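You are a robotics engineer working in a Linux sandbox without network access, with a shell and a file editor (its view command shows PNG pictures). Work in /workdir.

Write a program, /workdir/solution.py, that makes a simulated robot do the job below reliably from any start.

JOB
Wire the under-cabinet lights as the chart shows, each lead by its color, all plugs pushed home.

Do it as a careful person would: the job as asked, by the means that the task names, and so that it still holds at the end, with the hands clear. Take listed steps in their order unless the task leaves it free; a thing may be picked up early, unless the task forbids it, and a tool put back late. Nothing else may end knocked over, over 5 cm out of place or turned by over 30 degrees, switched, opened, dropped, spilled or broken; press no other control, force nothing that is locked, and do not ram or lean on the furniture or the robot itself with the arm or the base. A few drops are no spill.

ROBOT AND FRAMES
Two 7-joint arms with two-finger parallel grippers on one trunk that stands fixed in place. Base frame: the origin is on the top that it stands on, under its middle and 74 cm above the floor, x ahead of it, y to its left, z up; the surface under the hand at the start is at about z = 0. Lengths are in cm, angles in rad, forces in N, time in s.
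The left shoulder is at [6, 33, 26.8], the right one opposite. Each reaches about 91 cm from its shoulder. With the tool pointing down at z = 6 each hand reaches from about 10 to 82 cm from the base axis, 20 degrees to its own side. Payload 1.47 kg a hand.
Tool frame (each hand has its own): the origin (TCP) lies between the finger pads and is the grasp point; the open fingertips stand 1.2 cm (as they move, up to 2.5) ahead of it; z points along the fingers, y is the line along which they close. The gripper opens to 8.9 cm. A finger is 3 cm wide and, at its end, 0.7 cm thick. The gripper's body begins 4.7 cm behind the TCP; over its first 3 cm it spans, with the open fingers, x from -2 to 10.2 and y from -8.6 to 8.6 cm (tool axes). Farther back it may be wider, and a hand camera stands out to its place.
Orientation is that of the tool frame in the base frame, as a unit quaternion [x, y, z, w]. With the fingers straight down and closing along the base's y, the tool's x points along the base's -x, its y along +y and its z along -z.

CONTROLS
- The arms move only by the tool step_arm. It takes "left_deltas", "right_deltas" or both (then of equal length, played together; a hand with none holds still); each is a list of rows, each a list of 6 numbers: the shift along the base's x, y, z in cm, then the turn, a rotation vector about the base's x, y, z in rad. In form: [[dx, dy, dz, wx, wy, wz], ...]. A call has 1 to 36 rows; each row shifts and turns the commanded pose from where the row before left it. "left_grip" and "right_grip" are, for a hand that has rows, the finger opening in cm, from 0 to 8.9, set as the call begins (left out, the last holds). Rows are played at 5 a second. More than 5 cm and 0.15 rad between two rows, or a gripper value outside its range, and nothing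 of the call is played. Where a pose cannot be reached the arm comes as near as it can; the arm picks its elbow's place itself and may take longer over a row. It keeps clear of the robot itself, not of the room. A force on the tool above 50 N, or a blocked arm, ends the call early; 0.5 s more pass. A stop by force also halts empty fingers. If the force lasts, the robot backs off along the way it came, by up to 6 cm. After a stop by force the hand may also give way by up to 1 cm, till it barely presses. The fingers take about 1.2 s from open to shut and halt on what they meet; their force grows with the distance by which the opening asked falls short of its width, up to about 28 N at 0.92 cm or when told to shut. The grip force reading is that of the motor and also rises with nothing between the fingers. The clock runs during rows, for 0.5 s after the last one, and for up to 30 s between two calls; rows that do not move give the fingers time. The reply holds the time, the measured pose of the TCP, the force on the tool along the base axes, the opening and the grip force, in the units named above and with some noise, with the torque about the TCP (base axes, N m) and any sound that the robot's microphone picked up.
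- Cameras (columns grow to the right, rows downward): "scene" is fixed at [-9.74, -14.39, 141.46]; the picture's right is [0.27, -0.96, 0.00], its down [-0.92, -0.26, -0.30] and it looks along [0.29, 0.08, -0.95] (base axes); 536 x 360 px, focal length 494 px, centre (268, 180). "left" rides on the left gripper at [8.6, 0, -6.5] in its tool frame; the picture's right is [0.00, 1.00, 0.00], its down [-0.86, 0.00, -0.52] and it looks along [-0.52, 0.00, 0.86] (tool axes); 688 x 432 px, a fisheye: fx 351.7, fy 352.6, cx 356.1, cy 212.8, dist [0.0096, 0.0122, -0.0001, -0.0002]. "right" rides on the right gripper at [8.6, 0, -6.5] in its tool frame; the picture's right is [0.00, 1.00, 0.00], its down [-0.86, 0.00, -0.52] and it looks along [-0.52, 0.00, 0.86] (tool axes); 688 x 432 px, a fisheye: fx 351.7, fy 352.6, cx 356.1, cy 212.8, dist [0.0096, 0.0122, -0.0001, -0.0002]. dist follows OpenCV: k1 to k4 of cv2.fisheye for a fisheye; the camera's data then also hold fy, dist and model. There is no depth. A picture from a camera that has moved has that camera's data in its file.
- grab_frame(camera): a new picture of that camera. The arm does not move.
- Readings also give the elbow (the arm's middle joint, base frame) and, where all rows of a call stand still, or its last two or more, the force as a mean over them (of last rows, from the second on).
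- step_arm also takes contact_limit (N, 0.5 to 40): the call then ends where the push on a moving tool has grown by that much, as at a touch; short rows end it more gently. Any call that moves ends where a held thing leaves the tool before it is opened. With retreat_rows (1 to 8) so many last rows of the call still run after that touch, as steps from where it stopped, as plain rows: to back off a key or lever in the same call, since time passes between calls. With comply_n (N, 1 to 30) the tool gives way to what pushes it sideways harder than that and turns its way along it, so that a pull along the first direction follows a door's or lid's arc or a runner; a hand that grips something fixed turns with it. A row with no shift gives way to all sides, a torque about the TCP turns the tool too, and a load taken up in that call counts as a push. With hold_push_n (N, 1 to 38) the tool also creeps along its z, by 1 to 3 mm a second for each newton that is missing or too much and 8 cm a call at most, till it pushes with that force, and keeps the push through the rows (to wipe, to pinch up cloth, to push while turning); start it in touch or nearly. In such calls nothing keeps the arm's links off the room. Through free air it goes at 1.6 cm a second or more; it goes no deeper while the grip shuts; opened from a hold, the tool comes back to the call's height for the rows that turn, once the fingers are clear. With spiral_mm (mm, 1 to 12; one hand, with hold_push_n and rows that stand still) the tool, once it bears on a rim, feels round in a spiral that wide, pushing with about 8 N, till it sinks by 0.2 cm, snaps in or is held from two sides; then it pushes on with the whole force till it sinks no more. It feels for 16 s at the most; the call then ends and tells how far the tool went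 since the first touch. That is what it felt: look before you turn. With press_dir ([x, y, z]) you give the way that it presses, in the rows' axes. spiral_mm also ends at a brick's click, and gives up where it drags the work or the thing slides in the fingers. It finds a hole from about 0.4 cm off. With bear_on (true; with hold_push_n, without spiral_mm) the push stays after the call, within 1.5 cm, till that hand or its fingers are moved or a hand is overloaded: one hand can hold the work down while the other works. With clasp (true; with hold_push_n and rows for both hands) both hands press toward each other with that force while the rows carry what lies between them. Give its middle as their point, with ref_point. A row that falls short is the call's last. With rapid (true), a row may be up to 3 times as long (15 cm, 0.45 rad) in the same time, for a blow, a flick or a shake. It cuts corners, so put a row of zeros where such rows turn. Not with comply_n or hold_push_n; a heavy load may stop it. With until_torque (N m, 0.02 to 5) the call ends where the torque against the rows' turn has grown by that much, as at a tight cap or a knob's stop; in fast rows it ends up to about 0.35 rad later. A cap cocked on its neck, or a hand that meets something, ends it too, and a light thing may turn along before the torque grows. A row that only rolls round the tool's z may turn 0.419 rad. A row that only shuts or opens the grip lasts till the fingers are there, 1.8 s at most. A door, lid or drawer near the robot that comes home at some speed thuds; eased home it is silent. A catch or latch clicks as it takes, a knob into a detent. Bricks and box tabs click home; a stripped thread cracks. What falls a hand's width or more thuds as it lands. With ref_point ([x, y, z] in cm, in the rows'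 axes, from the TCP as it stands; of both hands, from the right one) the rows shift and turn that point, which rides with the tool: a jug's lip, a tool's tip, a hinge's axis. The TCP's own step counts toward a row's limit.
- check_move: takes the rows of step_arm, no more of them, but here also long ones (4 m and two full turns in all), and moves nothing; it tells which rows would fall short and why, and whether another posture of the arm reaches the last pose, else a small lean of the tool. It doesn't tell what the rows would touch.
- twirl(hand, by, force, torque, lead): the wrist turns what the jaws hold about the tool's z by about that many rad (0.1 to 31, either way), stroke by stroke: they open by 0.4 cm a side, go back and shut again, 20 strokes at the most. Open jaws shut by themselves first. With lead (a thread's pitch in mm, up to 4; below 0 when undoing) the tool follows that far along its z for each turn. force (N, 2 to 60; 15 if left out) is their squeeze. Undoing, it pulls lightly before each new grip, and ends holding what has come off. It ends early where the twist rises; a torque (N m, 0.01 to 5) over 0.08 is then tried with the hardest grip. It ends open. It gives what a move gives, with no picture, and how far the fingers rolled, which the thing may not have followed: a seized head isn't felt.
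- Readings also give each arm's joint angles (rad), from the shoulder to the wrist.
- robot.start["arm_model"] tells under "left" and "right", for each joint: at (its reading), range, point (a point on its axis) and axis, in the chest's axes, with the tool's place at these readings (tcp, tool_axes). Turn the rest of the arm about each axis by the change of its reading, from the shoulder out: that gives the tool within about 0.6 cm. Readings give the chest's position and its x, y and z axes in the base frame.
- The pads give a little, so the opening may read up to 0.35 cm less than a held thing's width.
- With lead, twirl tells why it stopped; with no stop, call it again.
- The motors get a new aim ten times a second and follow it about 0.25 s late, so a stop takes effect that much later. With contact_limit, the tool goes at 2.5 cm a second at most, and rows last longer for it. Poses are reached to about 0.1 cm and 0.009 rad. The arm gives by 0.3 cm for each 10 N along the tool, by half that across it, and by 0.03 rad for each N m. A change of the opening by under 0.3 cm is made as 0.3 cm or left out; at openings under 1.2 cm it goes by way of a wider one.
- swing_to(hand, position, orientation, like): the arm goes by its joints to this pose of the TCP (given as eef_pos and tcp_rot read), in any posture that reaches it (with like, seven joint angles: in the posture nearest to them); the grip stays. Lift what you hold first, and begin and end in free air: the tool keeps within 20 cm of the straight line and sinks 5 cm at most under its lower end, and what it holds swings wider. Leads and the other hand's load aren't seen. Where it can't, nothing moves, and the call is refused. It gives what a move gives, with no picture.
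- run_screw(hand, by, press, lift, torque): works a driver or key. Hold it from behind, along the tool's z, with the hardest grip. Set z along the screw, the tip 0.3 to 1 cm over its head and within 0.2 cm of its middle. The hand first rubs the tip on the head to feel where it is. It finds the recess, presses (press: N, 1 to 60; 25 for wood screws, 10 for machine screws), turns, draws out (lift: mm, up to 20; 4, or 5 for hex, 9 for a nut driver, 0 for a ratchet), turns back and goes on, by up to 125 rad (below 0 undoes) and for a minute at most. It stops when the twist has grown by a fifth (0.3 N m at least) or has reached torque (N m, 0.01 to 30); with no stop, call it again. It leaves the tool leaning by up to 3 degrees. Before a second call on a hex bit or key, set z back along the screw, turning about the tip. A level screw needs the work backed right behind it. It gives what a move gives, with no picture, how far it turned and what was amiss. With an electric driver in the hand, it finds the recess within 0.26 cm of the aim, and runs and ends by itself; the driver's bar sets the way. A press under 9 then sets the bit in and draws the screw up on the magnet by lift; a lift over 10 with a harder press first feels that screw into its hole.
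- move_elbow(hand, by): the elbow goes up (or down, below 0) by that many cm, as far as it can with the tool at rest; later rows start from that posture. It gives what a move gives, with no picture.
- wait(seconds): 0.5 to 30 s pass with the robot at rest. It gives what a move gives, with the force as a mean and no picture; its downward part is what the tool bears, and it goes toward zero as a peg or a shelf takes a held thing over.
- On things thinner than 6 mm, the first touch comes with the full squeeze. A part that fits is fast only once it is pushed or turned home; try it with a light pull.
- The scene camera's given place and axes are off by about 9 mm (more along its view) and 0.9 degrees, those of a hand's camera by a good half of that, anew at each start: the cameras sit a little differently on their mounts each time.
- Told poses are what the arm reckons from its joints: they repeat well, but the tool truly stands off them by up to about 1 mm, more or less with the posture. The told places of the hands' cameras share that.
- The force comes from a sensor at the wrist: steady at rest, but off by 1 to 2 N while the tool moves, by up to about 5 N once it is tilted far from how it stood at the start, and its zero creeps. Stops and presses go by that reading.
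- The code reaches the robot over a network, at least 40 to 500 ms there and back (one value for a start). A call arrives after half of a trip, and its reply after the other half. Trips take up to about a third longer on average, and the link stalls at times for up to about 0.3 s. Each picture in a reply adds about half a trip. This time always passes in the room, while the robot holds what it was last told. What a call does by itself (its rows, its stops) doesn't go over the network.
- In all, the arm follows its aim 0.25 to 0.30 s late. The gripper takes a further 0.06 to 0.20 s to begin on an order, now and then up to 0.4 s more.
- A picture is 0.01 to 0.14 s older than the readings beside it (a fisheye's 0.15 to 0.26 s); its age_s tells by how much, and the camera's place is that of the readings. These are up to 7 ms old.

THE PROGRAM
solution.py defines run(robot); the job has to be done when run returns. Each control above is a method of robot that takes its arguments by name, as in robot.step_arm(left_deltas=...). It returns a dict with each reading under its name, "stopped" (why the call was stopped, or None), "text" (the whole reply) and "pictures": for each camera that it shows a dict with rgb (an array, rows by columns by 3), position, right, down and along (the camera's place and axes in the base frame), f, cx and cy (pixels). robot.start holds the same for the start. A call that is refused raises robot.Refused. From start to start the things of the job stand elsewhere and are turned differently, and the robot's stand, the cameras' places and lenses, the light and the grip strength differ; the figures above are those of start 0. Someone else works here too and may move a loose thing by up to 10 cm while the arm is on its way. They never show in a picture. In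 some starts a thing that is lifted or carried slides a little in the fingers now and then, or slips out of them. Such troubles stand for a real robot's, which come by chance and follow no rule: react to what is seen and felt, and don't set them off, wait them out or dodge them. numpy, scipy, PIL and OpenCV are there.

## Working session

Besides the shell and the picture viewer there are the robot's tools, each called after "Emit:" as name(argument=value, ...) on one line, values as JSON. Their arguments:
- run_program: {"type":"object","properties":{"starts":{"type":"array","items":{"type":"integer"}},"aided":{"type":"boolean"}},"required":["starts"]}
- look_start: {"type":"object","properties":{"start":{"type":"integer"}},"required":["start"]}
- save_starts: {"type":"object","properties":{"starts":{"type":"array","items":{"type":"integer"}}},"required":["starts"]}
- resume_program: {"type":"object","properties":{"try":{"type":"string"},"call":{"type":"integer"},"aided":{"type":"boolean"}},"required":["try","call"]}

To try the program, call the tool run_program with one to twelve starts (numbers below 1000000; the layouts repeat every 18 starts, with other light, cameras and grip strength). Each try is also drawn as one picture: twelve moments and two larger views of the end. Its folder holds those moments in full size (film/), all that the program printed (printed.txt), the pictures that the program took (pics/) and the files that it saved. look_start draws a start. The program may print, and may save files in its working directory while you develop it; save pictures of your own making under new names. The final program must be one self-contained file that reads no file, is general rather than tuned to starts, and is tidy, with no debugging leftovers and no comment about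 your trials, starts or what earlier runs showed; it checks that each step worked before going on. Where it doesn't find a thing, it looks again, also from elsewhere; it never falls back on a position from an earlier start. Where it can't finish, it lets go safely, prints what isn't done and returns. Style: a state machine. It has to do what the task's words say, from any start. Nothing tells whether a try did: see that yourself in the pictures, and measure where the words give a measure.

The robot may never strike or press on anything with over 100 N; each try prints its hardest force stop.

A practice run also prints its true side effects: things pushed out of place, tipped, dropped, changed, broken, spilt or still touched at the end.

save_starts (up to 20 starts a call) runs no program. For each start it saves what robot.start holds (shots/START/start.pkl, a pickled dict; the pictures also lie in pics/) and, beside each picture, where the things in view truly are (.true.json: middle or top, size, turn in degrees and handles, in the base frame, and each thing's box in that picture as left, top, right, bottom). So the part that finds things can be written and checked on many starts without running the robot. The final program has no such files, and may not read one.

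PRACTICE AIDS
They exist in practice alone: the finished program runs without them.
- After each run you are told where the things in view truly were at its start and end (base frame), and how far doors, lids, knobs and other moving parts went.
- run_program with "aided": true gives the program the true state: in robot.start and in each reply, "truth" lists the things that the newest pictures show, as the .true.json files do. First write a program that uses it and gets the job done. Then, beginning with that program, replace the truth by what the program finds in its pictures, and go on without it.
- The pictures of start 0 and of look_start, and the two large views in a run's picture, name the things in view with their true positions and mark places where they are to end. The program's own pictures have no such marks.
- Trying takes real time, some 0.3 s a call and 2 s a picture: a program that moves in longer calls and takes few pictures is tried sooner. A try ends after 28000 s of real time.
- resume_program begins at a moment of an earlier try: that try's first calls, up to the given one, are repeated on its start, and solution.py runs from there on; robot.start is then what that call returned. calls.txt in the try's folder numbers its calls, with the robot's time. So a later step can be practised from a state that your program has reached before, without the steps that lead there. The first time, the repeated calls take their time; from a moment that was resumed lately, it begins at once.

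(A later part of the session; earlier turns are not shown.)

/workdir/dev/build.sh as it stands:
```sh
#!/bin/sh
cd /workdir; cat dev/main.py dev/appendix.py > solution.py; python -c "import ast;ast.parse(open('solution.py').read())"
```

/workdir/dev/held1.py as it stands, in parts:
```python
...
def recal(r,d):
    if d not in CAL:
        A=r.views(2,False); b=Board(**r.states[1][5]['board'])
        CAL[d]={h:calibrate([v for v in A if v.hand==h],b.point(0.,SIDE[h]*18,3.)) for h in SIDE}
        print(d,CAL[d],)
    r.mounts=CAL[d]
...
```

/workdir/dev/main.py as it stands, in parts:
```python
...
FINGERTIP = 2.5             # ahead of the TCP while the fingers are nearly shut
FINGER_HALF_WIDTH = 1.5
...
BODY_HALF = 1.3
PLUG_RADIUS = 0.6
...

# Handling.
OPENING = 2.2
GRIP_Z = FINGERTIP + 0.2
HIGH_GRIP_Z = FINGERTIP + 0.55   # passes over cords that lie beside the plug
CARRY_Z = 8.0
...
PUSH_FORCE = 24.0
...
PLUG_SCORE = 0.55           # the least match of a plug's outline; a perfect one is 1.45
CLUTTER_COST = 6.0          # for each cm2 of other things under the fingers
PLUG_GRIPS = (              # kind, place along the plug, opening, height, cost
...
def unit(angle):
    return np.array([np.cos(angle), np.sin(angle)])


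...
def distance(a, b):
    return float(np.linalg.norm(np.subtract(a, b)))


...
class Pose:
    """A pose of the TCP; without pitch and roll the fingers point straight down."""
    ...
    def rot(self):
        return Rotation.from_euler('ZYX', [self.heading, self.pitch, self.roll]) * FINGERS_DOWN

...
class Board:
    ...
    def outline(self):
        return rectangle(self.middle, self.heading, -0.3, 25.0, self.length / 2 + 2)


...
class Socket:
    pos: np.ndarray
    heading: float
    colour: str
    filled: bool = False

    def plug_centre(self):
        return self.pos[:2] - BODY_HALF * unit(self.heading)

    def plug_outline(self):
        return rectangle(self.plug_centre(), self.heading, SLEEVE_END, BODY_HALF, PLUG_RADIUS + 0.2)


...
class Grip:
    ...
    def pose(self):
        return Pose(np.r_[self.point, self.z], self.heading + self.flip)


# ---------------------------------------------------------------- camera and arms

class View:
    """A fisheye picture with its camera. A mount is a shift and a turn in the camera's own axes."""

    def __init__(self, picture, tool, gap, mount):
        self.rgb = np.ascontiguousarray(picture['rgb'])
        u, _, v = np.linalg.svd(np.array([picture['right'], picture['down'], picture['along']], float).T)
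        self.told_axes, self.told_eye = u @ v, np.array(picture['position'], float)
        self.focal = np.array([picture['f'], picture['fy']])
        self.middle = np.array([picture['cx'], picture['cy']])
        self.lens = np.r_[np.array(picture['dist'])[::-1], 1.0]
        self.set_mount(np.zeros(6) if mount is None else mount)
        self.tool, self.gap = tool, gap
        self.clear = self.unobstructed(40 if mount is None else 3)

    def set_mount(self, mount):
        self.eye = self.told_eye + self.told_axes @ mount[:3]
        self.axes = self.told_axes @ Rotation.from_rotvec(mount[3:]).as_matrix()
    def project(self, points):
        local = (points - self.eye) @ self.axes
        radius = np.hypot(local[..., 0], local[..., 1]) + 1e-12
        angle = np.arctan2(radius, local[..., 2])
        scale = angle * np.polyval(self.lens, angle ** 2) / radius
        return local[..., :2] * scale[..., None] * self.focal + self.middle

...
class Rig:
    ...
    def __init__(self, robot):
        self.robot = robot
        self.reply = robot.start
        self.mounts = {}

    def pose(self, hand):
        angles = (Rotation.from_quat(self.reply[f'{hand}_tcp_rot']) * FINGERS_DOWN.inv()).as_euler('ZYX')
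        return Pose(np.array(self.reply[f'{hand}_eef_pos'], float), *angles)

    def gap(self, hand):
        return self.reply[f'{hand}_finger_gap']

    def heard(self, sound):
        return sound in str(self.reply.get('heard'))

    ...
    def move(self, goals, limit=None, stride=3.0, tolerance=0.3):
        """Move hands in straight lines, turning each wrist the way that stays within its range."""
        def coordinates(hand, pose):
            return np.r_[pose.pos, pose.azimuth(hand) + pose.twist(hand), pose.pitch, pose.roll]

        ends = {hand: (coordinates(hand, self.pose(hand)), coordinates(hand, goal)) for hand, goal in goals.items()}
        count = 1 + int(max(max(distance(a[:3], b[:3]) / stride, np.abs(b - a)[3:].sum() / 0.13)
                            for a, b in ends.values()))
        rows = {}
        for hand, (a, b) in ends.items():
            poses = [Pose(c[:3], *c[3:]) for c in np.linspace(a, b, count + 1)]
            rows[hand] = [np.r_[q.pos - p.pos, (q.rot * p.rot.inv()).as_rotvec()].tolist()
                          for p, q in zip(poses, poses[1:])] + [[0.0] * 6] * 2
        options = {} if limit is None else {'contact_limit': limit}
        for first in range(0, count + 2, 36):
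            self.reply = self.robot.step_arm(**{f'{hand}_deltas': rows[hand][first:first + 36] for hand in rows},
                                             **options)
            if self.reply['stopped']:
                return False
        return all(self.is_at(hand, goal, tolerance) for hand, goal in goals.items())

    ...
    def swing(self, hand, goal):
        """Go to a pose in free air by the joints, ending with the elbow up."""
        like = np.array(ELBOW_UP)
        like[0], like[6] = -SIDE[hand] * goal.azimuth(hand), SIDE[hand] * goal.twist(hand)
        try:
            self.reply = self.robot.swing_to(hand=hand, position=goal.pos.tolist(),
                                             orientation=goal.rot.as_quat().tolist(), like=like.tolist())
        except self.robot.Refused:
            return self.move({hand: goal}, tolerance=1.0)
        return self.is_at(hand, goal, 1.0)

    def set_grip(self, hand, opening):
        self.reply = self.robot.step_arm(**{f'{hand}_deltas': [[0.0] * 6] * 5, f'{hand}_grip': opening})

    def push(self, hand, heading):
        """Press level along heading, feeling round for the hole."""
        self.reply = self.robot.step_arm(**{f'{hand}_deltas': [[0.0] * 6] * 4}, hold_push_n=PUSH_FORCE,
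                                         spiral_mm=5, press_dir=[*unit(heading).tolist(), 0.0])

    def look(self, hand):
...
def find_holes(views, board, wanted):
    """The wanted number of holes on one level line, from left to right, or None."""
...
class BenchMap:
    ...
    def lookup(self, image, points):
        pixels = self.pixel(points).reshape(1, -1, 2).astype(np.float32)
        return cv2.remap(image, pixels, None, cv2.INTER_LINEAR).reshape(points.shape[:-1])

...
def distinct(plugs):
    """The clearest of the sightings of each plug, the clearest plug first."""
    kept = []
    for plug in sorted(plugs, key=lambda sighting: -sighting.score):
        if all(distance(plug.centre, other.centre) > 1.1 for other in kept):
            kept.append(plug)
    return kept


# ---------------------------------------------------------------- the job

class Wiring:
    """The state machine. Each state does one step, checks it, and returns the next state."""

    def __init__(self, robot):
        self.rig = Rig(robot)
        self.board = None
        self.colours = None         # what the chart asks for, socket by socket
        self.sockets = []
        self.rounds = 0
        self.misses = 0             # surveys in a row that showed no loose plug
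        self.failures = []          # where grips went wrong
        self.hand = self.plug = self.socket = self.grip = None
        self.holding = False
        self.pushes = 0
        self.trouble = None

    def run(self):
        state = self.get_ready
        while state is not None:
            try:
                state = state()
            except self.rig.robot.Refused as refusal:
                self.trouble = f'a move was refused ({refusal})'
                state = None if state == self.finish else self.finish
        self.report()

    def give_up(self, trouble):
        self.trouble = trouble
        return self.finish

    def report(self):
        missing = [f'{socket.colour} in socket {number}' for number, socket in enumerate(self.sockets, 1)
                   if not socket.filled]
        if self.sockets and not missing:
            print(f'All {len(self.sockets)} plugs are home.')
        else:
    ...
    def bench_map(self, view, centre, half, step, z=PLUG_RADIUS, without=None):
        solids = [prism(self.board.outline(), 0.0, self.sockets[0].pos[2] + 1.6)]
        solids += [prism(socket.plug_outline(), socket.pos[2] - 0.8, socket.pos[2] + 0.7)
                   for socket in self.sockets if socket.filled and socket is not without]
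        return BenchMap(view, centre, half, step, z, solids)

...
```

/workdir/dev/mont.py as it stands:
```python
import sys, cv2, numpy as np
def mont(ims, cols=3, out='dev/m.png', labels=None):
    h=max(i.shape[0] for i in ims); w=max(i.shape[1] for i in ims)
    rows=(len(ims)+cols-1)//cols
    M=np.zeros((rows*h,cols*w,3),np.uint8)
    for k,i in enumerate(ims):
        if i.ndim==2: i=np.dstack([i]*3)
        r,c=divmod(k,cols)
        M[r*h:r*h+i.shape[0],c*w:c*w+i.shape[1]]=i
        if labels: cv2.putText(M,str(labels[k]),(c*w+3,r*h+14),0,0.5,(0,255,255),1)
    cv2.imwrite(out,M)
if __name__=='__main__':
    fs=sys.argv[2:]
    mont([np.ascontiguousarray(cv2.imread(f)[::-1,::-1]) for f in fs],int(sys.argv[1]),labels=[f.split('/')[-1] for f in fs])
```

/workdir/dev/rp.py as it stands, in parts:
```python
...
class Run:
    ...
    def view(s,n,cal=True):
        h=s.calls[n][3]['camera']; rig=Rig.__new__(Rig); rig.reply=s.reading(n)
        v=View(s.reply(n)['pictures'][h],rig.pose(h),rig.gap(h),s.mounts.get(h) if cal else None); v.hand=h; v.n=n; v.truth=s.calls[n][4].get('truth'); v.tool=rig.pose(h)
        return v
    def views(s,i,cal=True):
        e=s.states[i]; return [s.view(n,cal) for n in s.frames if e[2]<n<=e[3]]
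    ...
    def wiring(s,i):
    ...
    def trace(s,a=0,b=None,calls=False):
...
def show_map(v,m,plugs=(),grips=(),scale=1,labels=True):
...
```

View /workdir/start0/pics/000_scene.png

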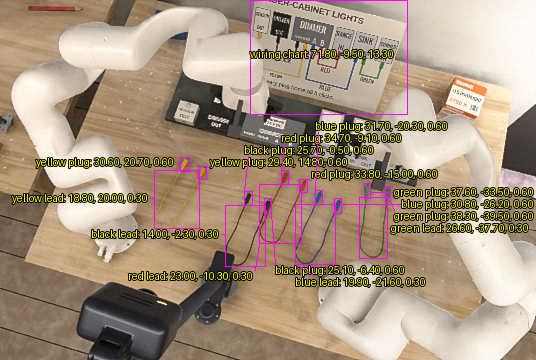

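```bash
cd /workdir; cat dev/held1.py; ls runs/010_start3 runs/010_start3/film; cat runs/010_start3/printed.txt | tail -30; python - <<'E'
import sys; sys.path.insert(0,'dev')
from rp import *
r=Run('010_start3')
print(r.log[10][4]['text'] if r.log[10][0]=='call' else r.log[11][4]['text'])
import json
print(json.dumps(r.calls[r.frames[-1]][4].get('truth'))[:1500])
from collections import Counter
print(Counter((c[4]['stopped'] or '')[:100] for c in r.calls.values()).most_common())
print(Counter(str(c[4].get('heard')) for c in r.calls.values()).most_common())
E
```

```text
import sys; sys.path.insert(0,'dev')
from held0 import *
np.set_printoptions(precision=3)
main.OPEN_TIP_CORNER=(0.72,2.27)
CAL={}
def recal(r,d):
    if d not in CAL:
        A=r.views(2,False); b=Board(**r.states[1][5]['board'])
        CAL[d]={h:calibrate([v for v in A if v.hand==h],b.point(0.,SIDE[h]*18,3.)) for h in SIDE}
        print(d,CAL[d],)
    r.mounts=CAL[d]
if __name__=='__main__':
    for d in ('009_start3','009_start0'): recal(Run(d),d)
    out=[]
    for d in ('010_start3','010_start0'):
        r=Run(d); recal(r,d)
        H=find_holes(r.views(4),r.wiring(3).board,10); print(H.mean(0),H.std(0))
        for i in r.idx('carry'):
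            V=r.views(i)
            if not V: continue
            w=r.wiring(i); v=V[0]; pose=v.tool
            nom=pose.advanced(-w.grip.along).pos-(w.grip.z-PLUG_RADIUS)*UP
            T=min((t for t in v.truth if t['name']==w.plug.colour+' plug'),key=lambda t:distance(t['centre'],nom))
            v.truth=None
            out.append((d,i,w.plug.colour,v,pose.rot.inv().apply(nom-pose.pos),pose.rot.inv().apply(np.array(T['centre'])-pose.pos),np.radians(90-T['tilt'])))
    pickle.dump(out,open('dev/held.pkl','wb'))
    F=pickle.load(open('dev/fix1.pkl','rb')); main.OPEN_TIP_CORNER=(0.75,1.02)
    for s,yc,xf in ((3,2,43),(6,-8,43),(10,-3,38),(5,12,43)):
        log=pickle.load(open(f'runs/004_start{s}/log.pkl','rb'))
        for h in SIDE:
            E=[e for e in log if e['name'].startswith('cal') and e['hand']==h]
            V=[View(e['pic'],Pose(e['pos'],*(Rotation.from_quat(e['quat'])*FINGERS_DOWN.inv()).as_euler('ZYX')),e['gap'],None) for e in E]
            m=calibrate(V,np.array([xf,yc+20*SIDE[h],3.])); print(s,h,m,(m-F[s,h])[:3],np.degrees((m-F[s,h])[3:]))
runs/010_start3:
calls.txt
film
film.png
log.pkl
pics
printed.txt
solution.py

runs/010_start3/film:
00_0s.png
01_50s.png
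02_139s.png
03_227s.png
04_356s.png
05_550s.png
06_836s.png
07_1033s.png
08_1272s.png
09_1567s.png
10_2143s.png
11_2459s.png
Not done: blue in socket 5; the plugs that are left could not be found or taken.
..... SagcP SagcD SagcP SagcP SagcD SagcP SagcP SagcP SagcP SagcP SagcD SagcP SagcD Sa Sag Sag Sag Sag Sag Sag Sag Sag Sag Sag Sag Sag SagLD SagcD SagcD SagcD SagcD SagcD SagcPcPD SagcD SagcD SagcD SagcD SagcD SagcD SagcPcPD SagcPcD SagcPcD SagcD SagcD SagcP S I Sag Sag Sag Sag SagcPcD SagcPcPD SagcD SagcPcD SagcPcD SagcPcD SagcD SagcD SagcPcPD SagcPcPD S.
taken
[{"name": "yellow lead", "centre": [31.5, 22.3, 1.6], "corners": [[38.9, 10.2, 2.9], [39.0, 34.5, 3.2], [31.6, 30.8, 1.5], [33.4, 12.3, 1.8]], "top_z": 3.2}, {"name": "yellow plug", "centre": [41.1, 34.5, 3.2], "size": [1.2, 1.2, 4.6], "yaw": -89.0, "tilt": 90, "foot_top_z": [2.6, 3.8]}, {"name": "yellow plug", "centre": [41.1, 10.1, 3.1], "size": [1.2, 1.2, 4.6], "yaw": -91.0, "tilt": 94, "foot_top_z": [2.3, 3.9]}, {"name": "black lead", "centre": [31.1, 15.7, 1.4], "corners": [[39.0, 14.2, 3.0], [39.0, 24.4, 3.2], [24.7, 13.2, 0.2], [27.3, 9.1, 0.4]], "top_z": 3.2}, {"name": "black plug", "centre": [41.1, 24.5, 3.2], "size": [1.2, 1.2, 4.6], "yaw": -89.0, "tilt": 90, "foot_top_z": [2.6, 3.8]}, {"name": "black plug", "centre": [41.1, 14.3, 3.1], "size": [1.2, 1.2, 4.6], "yaw": -89.0, "tilt": 92, "foot_top_z": [2.4, 3.9]}, {"name": "red lead", "centre": [31.9, 1.9, 1.5], "corners": [[39.0, 1.7, 3.0], [28.3, 9.4, 0.6], [26.0, 6.2, 1.1], [38.9, -7.8, 3.1]], "top_z": 3.1}, {"name": "red plug", "centre": [41.1, 1.7, 3.1], "size": [1.2, 1.2, 4.6], "yaw": -91.0, "tilt": 93, "foot_top_z": [2.4, 3.9]}, {"name": "red plug", "centre": [41.1, -7.9, 3.2], "size": [1.2, 1.2, 4.6], "yaw": -93.0, "tilt": 92, "foot_top_z": [2.5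, 3.8]}, {"name": "blue lead", "centre": [29.7, -5.4, 1.6], "corners": [[39.3, -10.4, 0.6], [35.0, 6.0, 6.4], [24.0, -4.2, 0.7], [25.1, -10.2, 0.2]], "top_z": 6.5}, {"name": "blue plug", "centre": [37.1, 6.0, 6.1], "size": [1.2, 1.2, 4.6], "yaw": -90.0, "tilt": 81, "fo
[('', 997), ('stopped in row 4 (left hand): it sank and bears again, or is held from two sides; the commanded pose', 22), ('stopped in row 2 (left hand): the force on the tool changed by as much as was asked; the commanded p', 8), ('stopped in row 1 (left hand): the force on the tool changed by as much as was asked; the commanded p', 5), ('stopped in row 4 (right hand): it sank and bears again, or is held from two sides; the commanded pos', 4), ('stopped in row 4 (left hand): the force on the tool changed by as much as was asked; the commanded p', 4), ('stopped in row 12 (left hand): the force on the tool changed by as much as was asked; the commanded ', 3), ('stopped in row 1 (left hand): the held thing left the tool; the commanded pose is now the measured o', 1), ('stopped in row 2 (left hand): the held thing left the tool; the commanded pose is now the measured o', 1), ('stopped in row 3 (left hand): the held thing left the tool; the commanded pose is now the measured o', 1), ('stopped in row 12 (right hand): the force on the tool changed by as much as was asked; the commanded', 1), ('stopped in row 5 (left hand): the force on the tool changed by as much as was asked; the commanded p', 1), ('stopped in row 3 (left hand): the force on the tool changed by as much as was asked; the commanded p', 1)]
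[('None', 1039), ('snap', 9), ('pop, thud', 1)]
```

```bash
cd /workdir; python - <<'E'
import sys; sys.path.insert(0,'dev')
from rp import *
for d in ('010_start3','010_start0','009_start3','009_start0'):
    r=Run(d)
    for n,c in r.calls.items():
        if 'left the tool' in (c[4]['stopped'] or ''):
            i=[k for k,e in enumerate(r.states) if e[2]<n<=e[3]][0]
            print(d,n); r.trace(i-1,i+1,True)
E
```

```text
010_start3 274
70 survey [270-273] approach left blue [22.4  17.67] h0.09 sc0.79 ->y6.0 cord -8.3 z2.65 c7.89
      271 592.9 [32.25, 18.43, 22.8] gap 2.03 F [2.1, -8.9, -4.6]  
71 approach [273-277] survey 
      274 595.4 [31.48, 18.28, 22.46] gap 2.03 F [1.2, -5.2, 0.4] stopped in row 1 (left hand): the held thing left the tool;  
      276 597.4 [30.38, 17.99, 22.05] gap 1.63 F [1.0, -4.6, -2.1] stopped in row 2 (left hand): the held thing left the tool;  
010_start3 276
70 survey [270-273] approach left blue [22.4  17.67] h0.09 sc0.79 ->y6.0 cord -8.3 z2.65 c7.89
      271 592.9 [32.25, 18.43, 22.8] gap 2.03 F [2.1, -8.9, -4.6]  
71 approach [273-277] survey 
      274 595.4 [31.48, 18.28, 22.46] gap 2.03 F [1.2, -5.2, 0.4] stopped in row 1 (left hand): the held thing left the tool;  
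      276 597.4 [30.38, 17.99, 22.05] gap 1.63 F [1.0, -4.6, -2.1] stopped in row 2 (left hand): the held thing left the tool;  
010_start3 278
71 approach [273-277] survey 
      274 595.4 [31.48, 18.28, 22.46] gap 2.03 F [1.2, -5.2, 0.4] stopped in row 1 (left hand): the held thing left the tool;  
      276 597.4 [30.38, 17.99, 22.05] gap 1.63 F [1.0, -4.6, -2.1] stopped in row 2 (left hand): the held thing left the tool;  
72 survey [277-282] approach right blue [39.3  -8.66] h6.11 sc1.23 ->y6.0 cord -3.3 z2.65 c1.78
      278 599.0 [28.79, -22.27, 25.02] gap 2.24 F [0.0, -0.6, 0.1] stopped in row 3 (left hand): the held thing left the tool;  pop, thud
      279 603.0 [28.77, -22.28, 25.0] gap 2.24 F [0.2, -0.4, 0.3]  
      280 604.7 [27.18, -23.35, 25.86] gap 2.24 F [-0.1, -0.4, 0.1]  
```

```bash
cd /workdir; python - <<'E'
import sys; sys.path.insert(0,'dev')
from rp import *
r=Run('010_start3')
r.trace(60,71,True)
E
```

```text
60 survey [236-239] approach right red [36.7  -5.28] h5.62 sc1.23 ->y-7.9 firm -0.6 z2.70 c0.03
      237 519.4 [32.11, -15.21, 23.01] gap 2.24 F [0.0, -0.5, 0.1]  
61 approach [239-241] grasp right red [36.7  -5.28] h5.62 sc1.23 ->y-7.9 firm -0.6 z2.70 c0.03
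      240 524.0 [33.93, -3.1, 10.2] gap 2.24 F [0.2, -0.5, -0.1]  
62 grasp [241-244] carry 
      242 527.2 [36.19, -5.08, 6.52] gap 2.24 F [0.0, -0.2, 0.2]  
      243 530.2 [36.22, -4.94, 2.68] gap 2.24 F [0.2, -0.3, 0.1]  
      244 532.5 [36.21, -4.95, 2.67] gap 1.25 F [0.2, -0.3, 0.0]  
63 carry [244-247] push_home 
      245 535.7 [36.23, -4.89, 7.98] gap 1.25 F [0.0, -0.6, -0.3]  
      246 537.9 [36.37, -7.99, 8.0] gap 1.25 F [-0.1, -0.2, -0.2]  
64 push_home [247-252] survey 
      248 540.1 [36.88, -7.97, 5.43] gap 1.25 F [-0.1, -0.2, -0.2]  
      249 542.0 [39.02, -7.93, 5.37] gap 1.25 F [-0.2, -0.4, -0.3]  
      250 549.6 [40.63, -8.01, 5.34] gap 1.25 F [-1.6, 0.0, 0.7] stopped in row 4 (right hand): it sank and bears again, or i snap
      251 551.5 [40.62, -8.01, 5.34] gap 2.24 F [-0.1, -0.5, -0.1]  
      252 553.3 [40.6, -8.0, 10.98] gap 2.24 F [0.0, -0.4, -0.1]  
65 survey [252-255] approach left blue [34.5   6.39] h0.61 sc1.30 ->y6.0 firm -0.7 z3.05 c0.74
      253 556.9 [32.27, 18.59, 22.89] gap 2.24 F [-0.2, 0.2, 0.6]  
66 approach [255-257] grasp left blue [34.5   6.39] h0.61 sc1.30 ->y6.0 firm -0.7 z3.05 c0.74
      256 561.3 [31.49, 4.36, 10.25] gap 2.24 F [-0.4, 0.1, 0.1]  
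67 grasp [257-262] carry 
      258 563.5 [31.5, 4.38, 10.25] gap 1.84 F [-0.3, 0.3, -0.2]  
      259 566.5 [34.08, 6.2, 6.46] gap 1.84 F [-0.2, 0.1, 0.1]  
      260 567.7 [33.95, 6.38, 6.48] gap 1.84 F [-0.4, 0.0, 0.3]  
      261 570.5 [33.94, 6.27, 3.09] gap 1.84 F [0.5, 0.1, 0.6]  
      262 572.7 [33.94, 6.26, 3.11] gap 1.25 F [0.5, 0.0, 0.3]  
68 carry [262-265] put_down 
      263 575.7 [33.99, 6.21, 8.01] gap 1.25 F [-0.1, 0.3, 0.0]  
      264 577.7 [36.35, 6.05, 7.95] gap 1.25 F [-0.3, 0.1, -0.3]  
69 put_down [265-270] survey 
      266 579.6 [36.31, 6.06, 6.55] gap 1.25 F [-0.2, -0.2, 0.1]  
      267 582.0 [35.04, 6.82, 6.43] gap 1.25 F [-0.2, 0.0, -0.2]  
      268 584.9 [35.03, 6.79, 3.17] gap 1.25 F [-0.3, -0.1, 0.2]  
      269 586.9 [35.03, 6.79, 3.16] gap 1.84 F [0.1, 0.0, 0.2]  
      270 589.1 [35.04, 6.86, 11.08] gap 1.84 F [-0.1, 0.0, 0.0]  
70 survey [270-273] approach left blue [22.4  17.67] h0.09 sc0.79 ->y6.0 cord -8.3 z2.65 c7.89
      271 592.9 [32.25, 18.43, 22.8] gap 2.03 F [2.1, -8.9, -4.6]  
```

```bash
cd /workdir; python - <<'E'
import re
s=open('dev/main.py').read()
def rep(a,b,n=1):
    global s
    assert s.count(a)==n,(s.count(a),a)
    s=s.replace(a,b)

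rep("""# Handling.
OPENING = 2.2
""","""# Handling.
WIDE_OPEN = 8.9
OPENING = 2.2
""")
rep("""CLUTTER_COST = 6.0 ""","""HOLD_SCORE = 2.0            # the least contrast along a held plug's outline
CLUTTER_COST = 6.0 """)
rep("""    filled: bool = False

""","""    filled: bool = False
    proven: bool = False    # its plug has held against a pull

""")
rep("""        return Pose(np.r_[self.point, self.z], self.heading + self.flip)

""","""        return Pose(np.r_[self.point, self.z], self.heading + self.flip)


@dataclass
class Hold:
    \"\"\"How a plug sits in the fingers: its middle in the tool frame, and how far its nose dips.\"\"\"
    centre: np.ndarray
    dip: float = 0.0

    def pose(self, centre, heading):
        \"\"\"The hand's pose that puts the plug level at centre.\"\"\"
        pose = Pose(centre, heading, -self.dip)
        return replace(pose, pos=centre - pose.rot.apply(self.centre))

    def fit_for_pushing(self):
        \"\"\"Whether the fingers hold enough of the plug, and stay off the board when it is home.\"\"\"
        edge = np.array([[FINGER_HALF_WIDTH, FINGERTIP], [FINGER_HALF_WIDTH, self.centre[2] - 1.5]])
        ahead = (edge - self.centre[[0, 2]]) @ unit(self.dip)
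        return -0.4 < ahead.max() < BODY_HALF - 0.05 and 0.8 < self.centre[2] < FINGERTIP + 0.15 and self.dip < 0.55

""")
# rig
rep("""        self.mounts = {}

    def pose""","""        self.mounts = {}
        self.popped = False         # a plug was heard leaving its socket

    def call(self, control, **arguments):
        self.reply = control(**arguments)
        self.popped |= self.heard('pop')

    def pose""")
rep("""            self.reply = self.robot.step_arm(**{f'{hand}_deltas': rows[hand][first:first + 36] for hand in rows},
                                             **options)
""","""            self.call(self.robot.step_arm, **{f'{hand}_deltas': rows[hand][first:first + 36] for hand in rows},
                      **options)
""")
rep("""            self.reply = self.robot.swing_to(hand=hand, position=goal.pos.tolist(),
                                             orientation=goal.rot.as_quat().tolist(), like=like.tolist())
""","""            self.call(self.robot.swing_to, hand=hand, position=goal.pos.tolist(),
                      orientation=goal.rot.as_quat().tolist(), like=like.tolist())
""")
rep("""        self.reply = self.robot.step_arm(**{f'{hand}_deltas': [[0.0] * 6] * 5, f'{hand}_grip': opening})
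""","""        self.call(self.robot.step_arm, **{f'{hand}_deltas': [[0.0] * 6] * 5, f'{hand}_grip': opening})
""")
rep("""        self.reply = self.robot.step_arm(**{f'{hand}_deltas': [[0.0] * 6] * 4}, hold_push_n=PUSH_FORCE,
                                         spiral_mm=5, press_dir=[*unit(heading).tolist(), 0.0])
""","""        self.call(self.robot.step_arm, **{f'{hand}_deltas': [[0.0] * 6] * 4}, hold_push_n=PUSH_FORCE,
                  spiral_mm=5, press_dir=[*unit(heading).tolist(), 0.0])
""")
# in-hand estimator
rep("""    return kept


# ---------------------------------------------------------------- the job
""","""    return kept


def held_outline(on_edge):
    \"\"\"Points (along, aside, up) on the outline that a held plug shows its camera, with their normals and weights.\"\"\"
    def top(aside):
        return 0.8 - aside if on_edge else 0.52

    ahead, behind, outward = (1, 0, 0), (-1, 0, 0), (0, 1, 0)
    half = [((1.26, aside, -top(aside)), ahead, 1) for aside in (0.34, 0.42)]
    half += [((-1.43, aside, top(aside)), behind, 1) for aside in (0.40, 0.46)]
    half += [((1.05, PLUG_RADIUS, up), outward, 1) for up in (-0.2, 0.1)]
    half += [((along, 0.24, 0), outward, 0.5) for along in (1.6, 1.85)]
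    half += [((BODY_HALF, 0.06, 0.24), behind, 2), ((2.26, 0.05, -0.13), ahead, 1)]
    points, normals, weights = (np.array(column, float) for column in zip(*half))
    return np.r_[points, points * [1, -1, 1]], np.r_[normals, normals * [1, -1, 1]], np.r_[weights, weights]


def find_hold(view, expected):
    \"\"\"How the plug sits in the fingers, by the contrast along its outline. None if no plug shows there.\"\"\"
    image = cv2.GaussianBlur(np.sqrt(view.rgb.astype(np.float32)), (0, 0), 0.7)
    points, normals, weights = held_outline(view.gap > 1.45)
    along, aside, up = np.concatenate([points - 0.05 * normals, points + 0.05 * normals]).T

    def contrast(holds):
        x, y, z, dip = holds.T[..., None]
        local = np.dstack([x + along * np.cos(dip) + up * np.sin(dip), y + aside,
                           z + along * np.sin(dip) - up * np.cos(dip)])
        pixels = view.project(view.tool.pos + local @ view.tool.rot.as_matrix().T).astype(np.float32)
        inside, outside = np.split(cv2.remap(image, pixels, None, cv2.INTER_LINEAR), 2, axis=1)
        return np.linalg.norm(inside - outside, axis=-1) ** 0.7 @ weights / weights.sum()

    sight = (expected.centre - view.tool.rot.inv().apply(view.eye - view.tool.pos))[[0, 2]]
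    x, z = sight / np.linalg.norm(sight)
    ways = np.array([[z, 0, -x, 0], [0, 1, 0, 0], [x, 0, z, 0], [0, 0, 0, 1]])    # across the sight line and along it
    best = np.r_[expected.centre, expected.dip]
    for spans, steps in (((1.2, 0.06, 1.2, 0.525), (0.05, 0.12, 0.3, 0.075)),
                         ((0.06, 0.09, 0.4, 0.1), (0.02, 0.03, 0.08, 0.02)),
                         ((0.03, 0.02, 0.2, 0.05), (0.01, 0.02, 0.04, 0.01))):
        shifts = product(*(np.arange(-span, span + step / 2, step) for span, step in zip(spans, steps)))
        holds = best + np.array(list(shifts)) @ ways
        scores = contrast(holds)
        best = holds[scores.argmax()]
    return Hold(best[:3], best[3]) if scores.max() > HOLD_SCORE else None


# ---------------------------------------------------------------- the job
""")
open('dev/main.py','w').write(s)
E
cat > dev/t2.py <<'E'
import sys; sys.path.insert(0,'dev')
from rp import *
D=pickle.load(open('dev/held.pkl','rb')); E=[]
main.HOLD_SCORE=0
for d,i,c,v,nom,tr,ph in D:
    t=time.time(); h=find_hold(v,Hold(nom)); t=time.time()-t
    tip=h.centre+2.3*np.array([np.cos(h.dip),0,np.sin(h.dip)]); tt=tr+2.3*np.array([np.cos(ph),0,np.sin(ph)])
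    e=tip-tt; E.append([e@[np.cos(ph),0,np.sin(ph)],e[1],e@[-np.sin(ph),0,np.cos(ph)],np.degrees(h.dip-ph)])
    if not h.fit_for_pushing() or abs(E[-1][2])>.15: print(d[-1],i,c,round(v.gap,2),h.centre,round(np.degrees(h.dip)),h.fit_for_pushing(),np.array(E[-1]),round(t,2))
E=np.array(E); print(np.median(E,0),np.median(abs(E-np.median(E,0)),0)*1.48)
E
python dev/t2.py
```

```text
3 187 blue 1.25 [ 0.77 -0.05  2.06] 9 True [-0.02 -0.01  0.18  1.17] 0.07
3 201 blue 1.2 [-0.22 -0.03  2.11] 28 False [-1.13  0.02  3.78 22.5 ] 0.1
3 281 blue 1.25 [ 0.72 -0.06  1.99] 10 True [ 0.   -0.02  0.17  1.31] 0.07
3 291 blue 1.25 [ 0.75 -0.05  2.01] 10 True [ 0.08 -0.05  0.15  1.31] 0.06
0 48 black 1.24 [0.92 0.05 2.25] -1 True [ 0.02  0.01 -0.15 -0.57] 0.06
[ 0.07 -0.04 -0.03  0.01] [0.05 0.04 0.08 0.86]
```

```bash
cd /workdir; cat > dev/insp.py <<'E'
import sys; sys.path.insert(0,'dev')
from held1 import *
def stand_out(w,view,socket):
    bench=w.bench_map(view,socket.plug_centre(),(8,8),0.05,socket.pos[2]+0.5,without=socket)
    own=bench.masks[socket.colour].astype(np.float32)
    back=np.arange(1.2,5.0,0.05); aside=np.arange(-0.9,0.91,0.05)
    pts=socket.pos[:2]-back[:,None,None]*unit(socket.heading)+aside[None,:,None]*unit(socket.heading+np.pi/2)
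    width=bench.lookup(own,pts).sum(1)*0.05
    return back,width,bench
ims=[]
for d in ('010_start0','010_start3'):
    r=Run(d); recal(r,d)
    for i in r.idx('inspect')[:1]:
        w=r.wiring(i-1); 
        H=find_holes(r.views(4),r.wiring(3).board,10)
        for s,h in zip(w.sockets,H): s.pos=h
        w.board.middle[0]=H[:,0].mean()
        V=r.views(i)
        for s in w.sockets:
            v=min(V[:2],key=lambda v:distance(v.eye,s.pos))
            b,wd,m=stand_out(w,v,s)
            print(s.colour[:3],' '.join('%d'%round(x*10) for x in wd[::3]))
            ims.append(np.hstack(show_map(v,m))[60:-60])
mont(ims,4)
E
python dev/insp.py
```

```text
010_start0 {'left': array([-0.089, -0.021, -0.059,  0.008,  0.001,  0.003]), 'right': array([ 0.47 ,  0.53 ,  0.403, -0.001,  0.008,  0.009])}
yel 15 15 16 16 16 16 16 15 15 15 11 9 8 8 7 6 5 4 4 4 5 5 6 6 6 5
bla 14 14 14 14 14 14 14 14 14 10 8 7 7 6 6 5 4 3 3 4 4 4 4 4 3 4
bla 11 11 11 11 11 11 11 11 8 0 8 6 6 5 5 4 2 3 3 3 3 3 3 3 2 2
yel 14 14 14 14 14 14 14 14 13 11 8 7 7 7 6 5 4 4 4 4 4 4 4 4 4 4
blu 14 14 13 13 13 14 13 12 12 10 8 7 6 6 5 4 4 4 4 4 4 4 4 4 3 4
red 16 16 16 16 16 16 16 16 16 15 12 8 8 8 7 7 6 4 4 4 4 4 4 4 4 4
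red 12 13 13 13 13 12 12 12 12 12 9 8 7 7 7 6 5 4 4 4 4 4 4 4 4 4
blu 14 14 14 14 14 14 13 13 13 11 8 7 7 6 6 5 4 4 4 4 4 4 3 4 3 3
gre 16 15 16 15 15 16 16 16 16 14 11 8 8 7 7 6 5 4 4 4 4 4 4 4 4 4
gre 16 16 16 16 16 16 16 16 15 12 9 8 8 8 7 6 4 4 4 4 5 5 5 4 5 4
010_start3 {'left': array([ 0.12 ,  0.03 ,  0.381, -0.008,  0.006,  0.005]), 'right': array([-0.525,  0.264,  0.466, -0.009, -0.013, -0.   ])}
yel 14 14 14 14 14 14 14 13 13 12 9 8 8 8 8 6 4 5 4 5 5 5 5 5 4 4
bla 14 14 14 14 14 14 14 13 14 9 8 8 7 7 6 6 4 4 4 4 4 4 4 4 4 4
bla 11 8 8 9 9 9 10 11 4 8 4 7 6 5 5 4 3 4 3 4 3 3 3 4 4 3
yel 14 14 14 14 14 13 13 13 13 12 10 8 8 7 7 6 6 4 4 4 4 5 4 4 4 5
blu 0 0 0 0 0 7 9 12 14 16 16 15 14 13 11 9 8 7 5 4 2 0 0 0 0 0
red 16 16 16 16 16 16 16 16 16 15 11 8 8 8 7 7 6 4 4 4 4 4 4 4 5 4
red 14 13 13 13 14 14 12 12 12 12 10 8 7 7 7 6 4 4 4 4 4 4 4 4 4 4
blu 0 0 0 0 0 0 0 0 0 0 0 0 0 0 0 0 0 0 0 0 0 0 0 0 0 0
gre 16 16 16 16 16 16 16 16 14 10 8 8 7 7 7 5 4 4 4 4 4 4 4 4 4 4
gre 17 17 17 17 18 18 18 18 17 11 8 8 8 7 7 6 4 4 4 4 4 4 4 4 4 4
```

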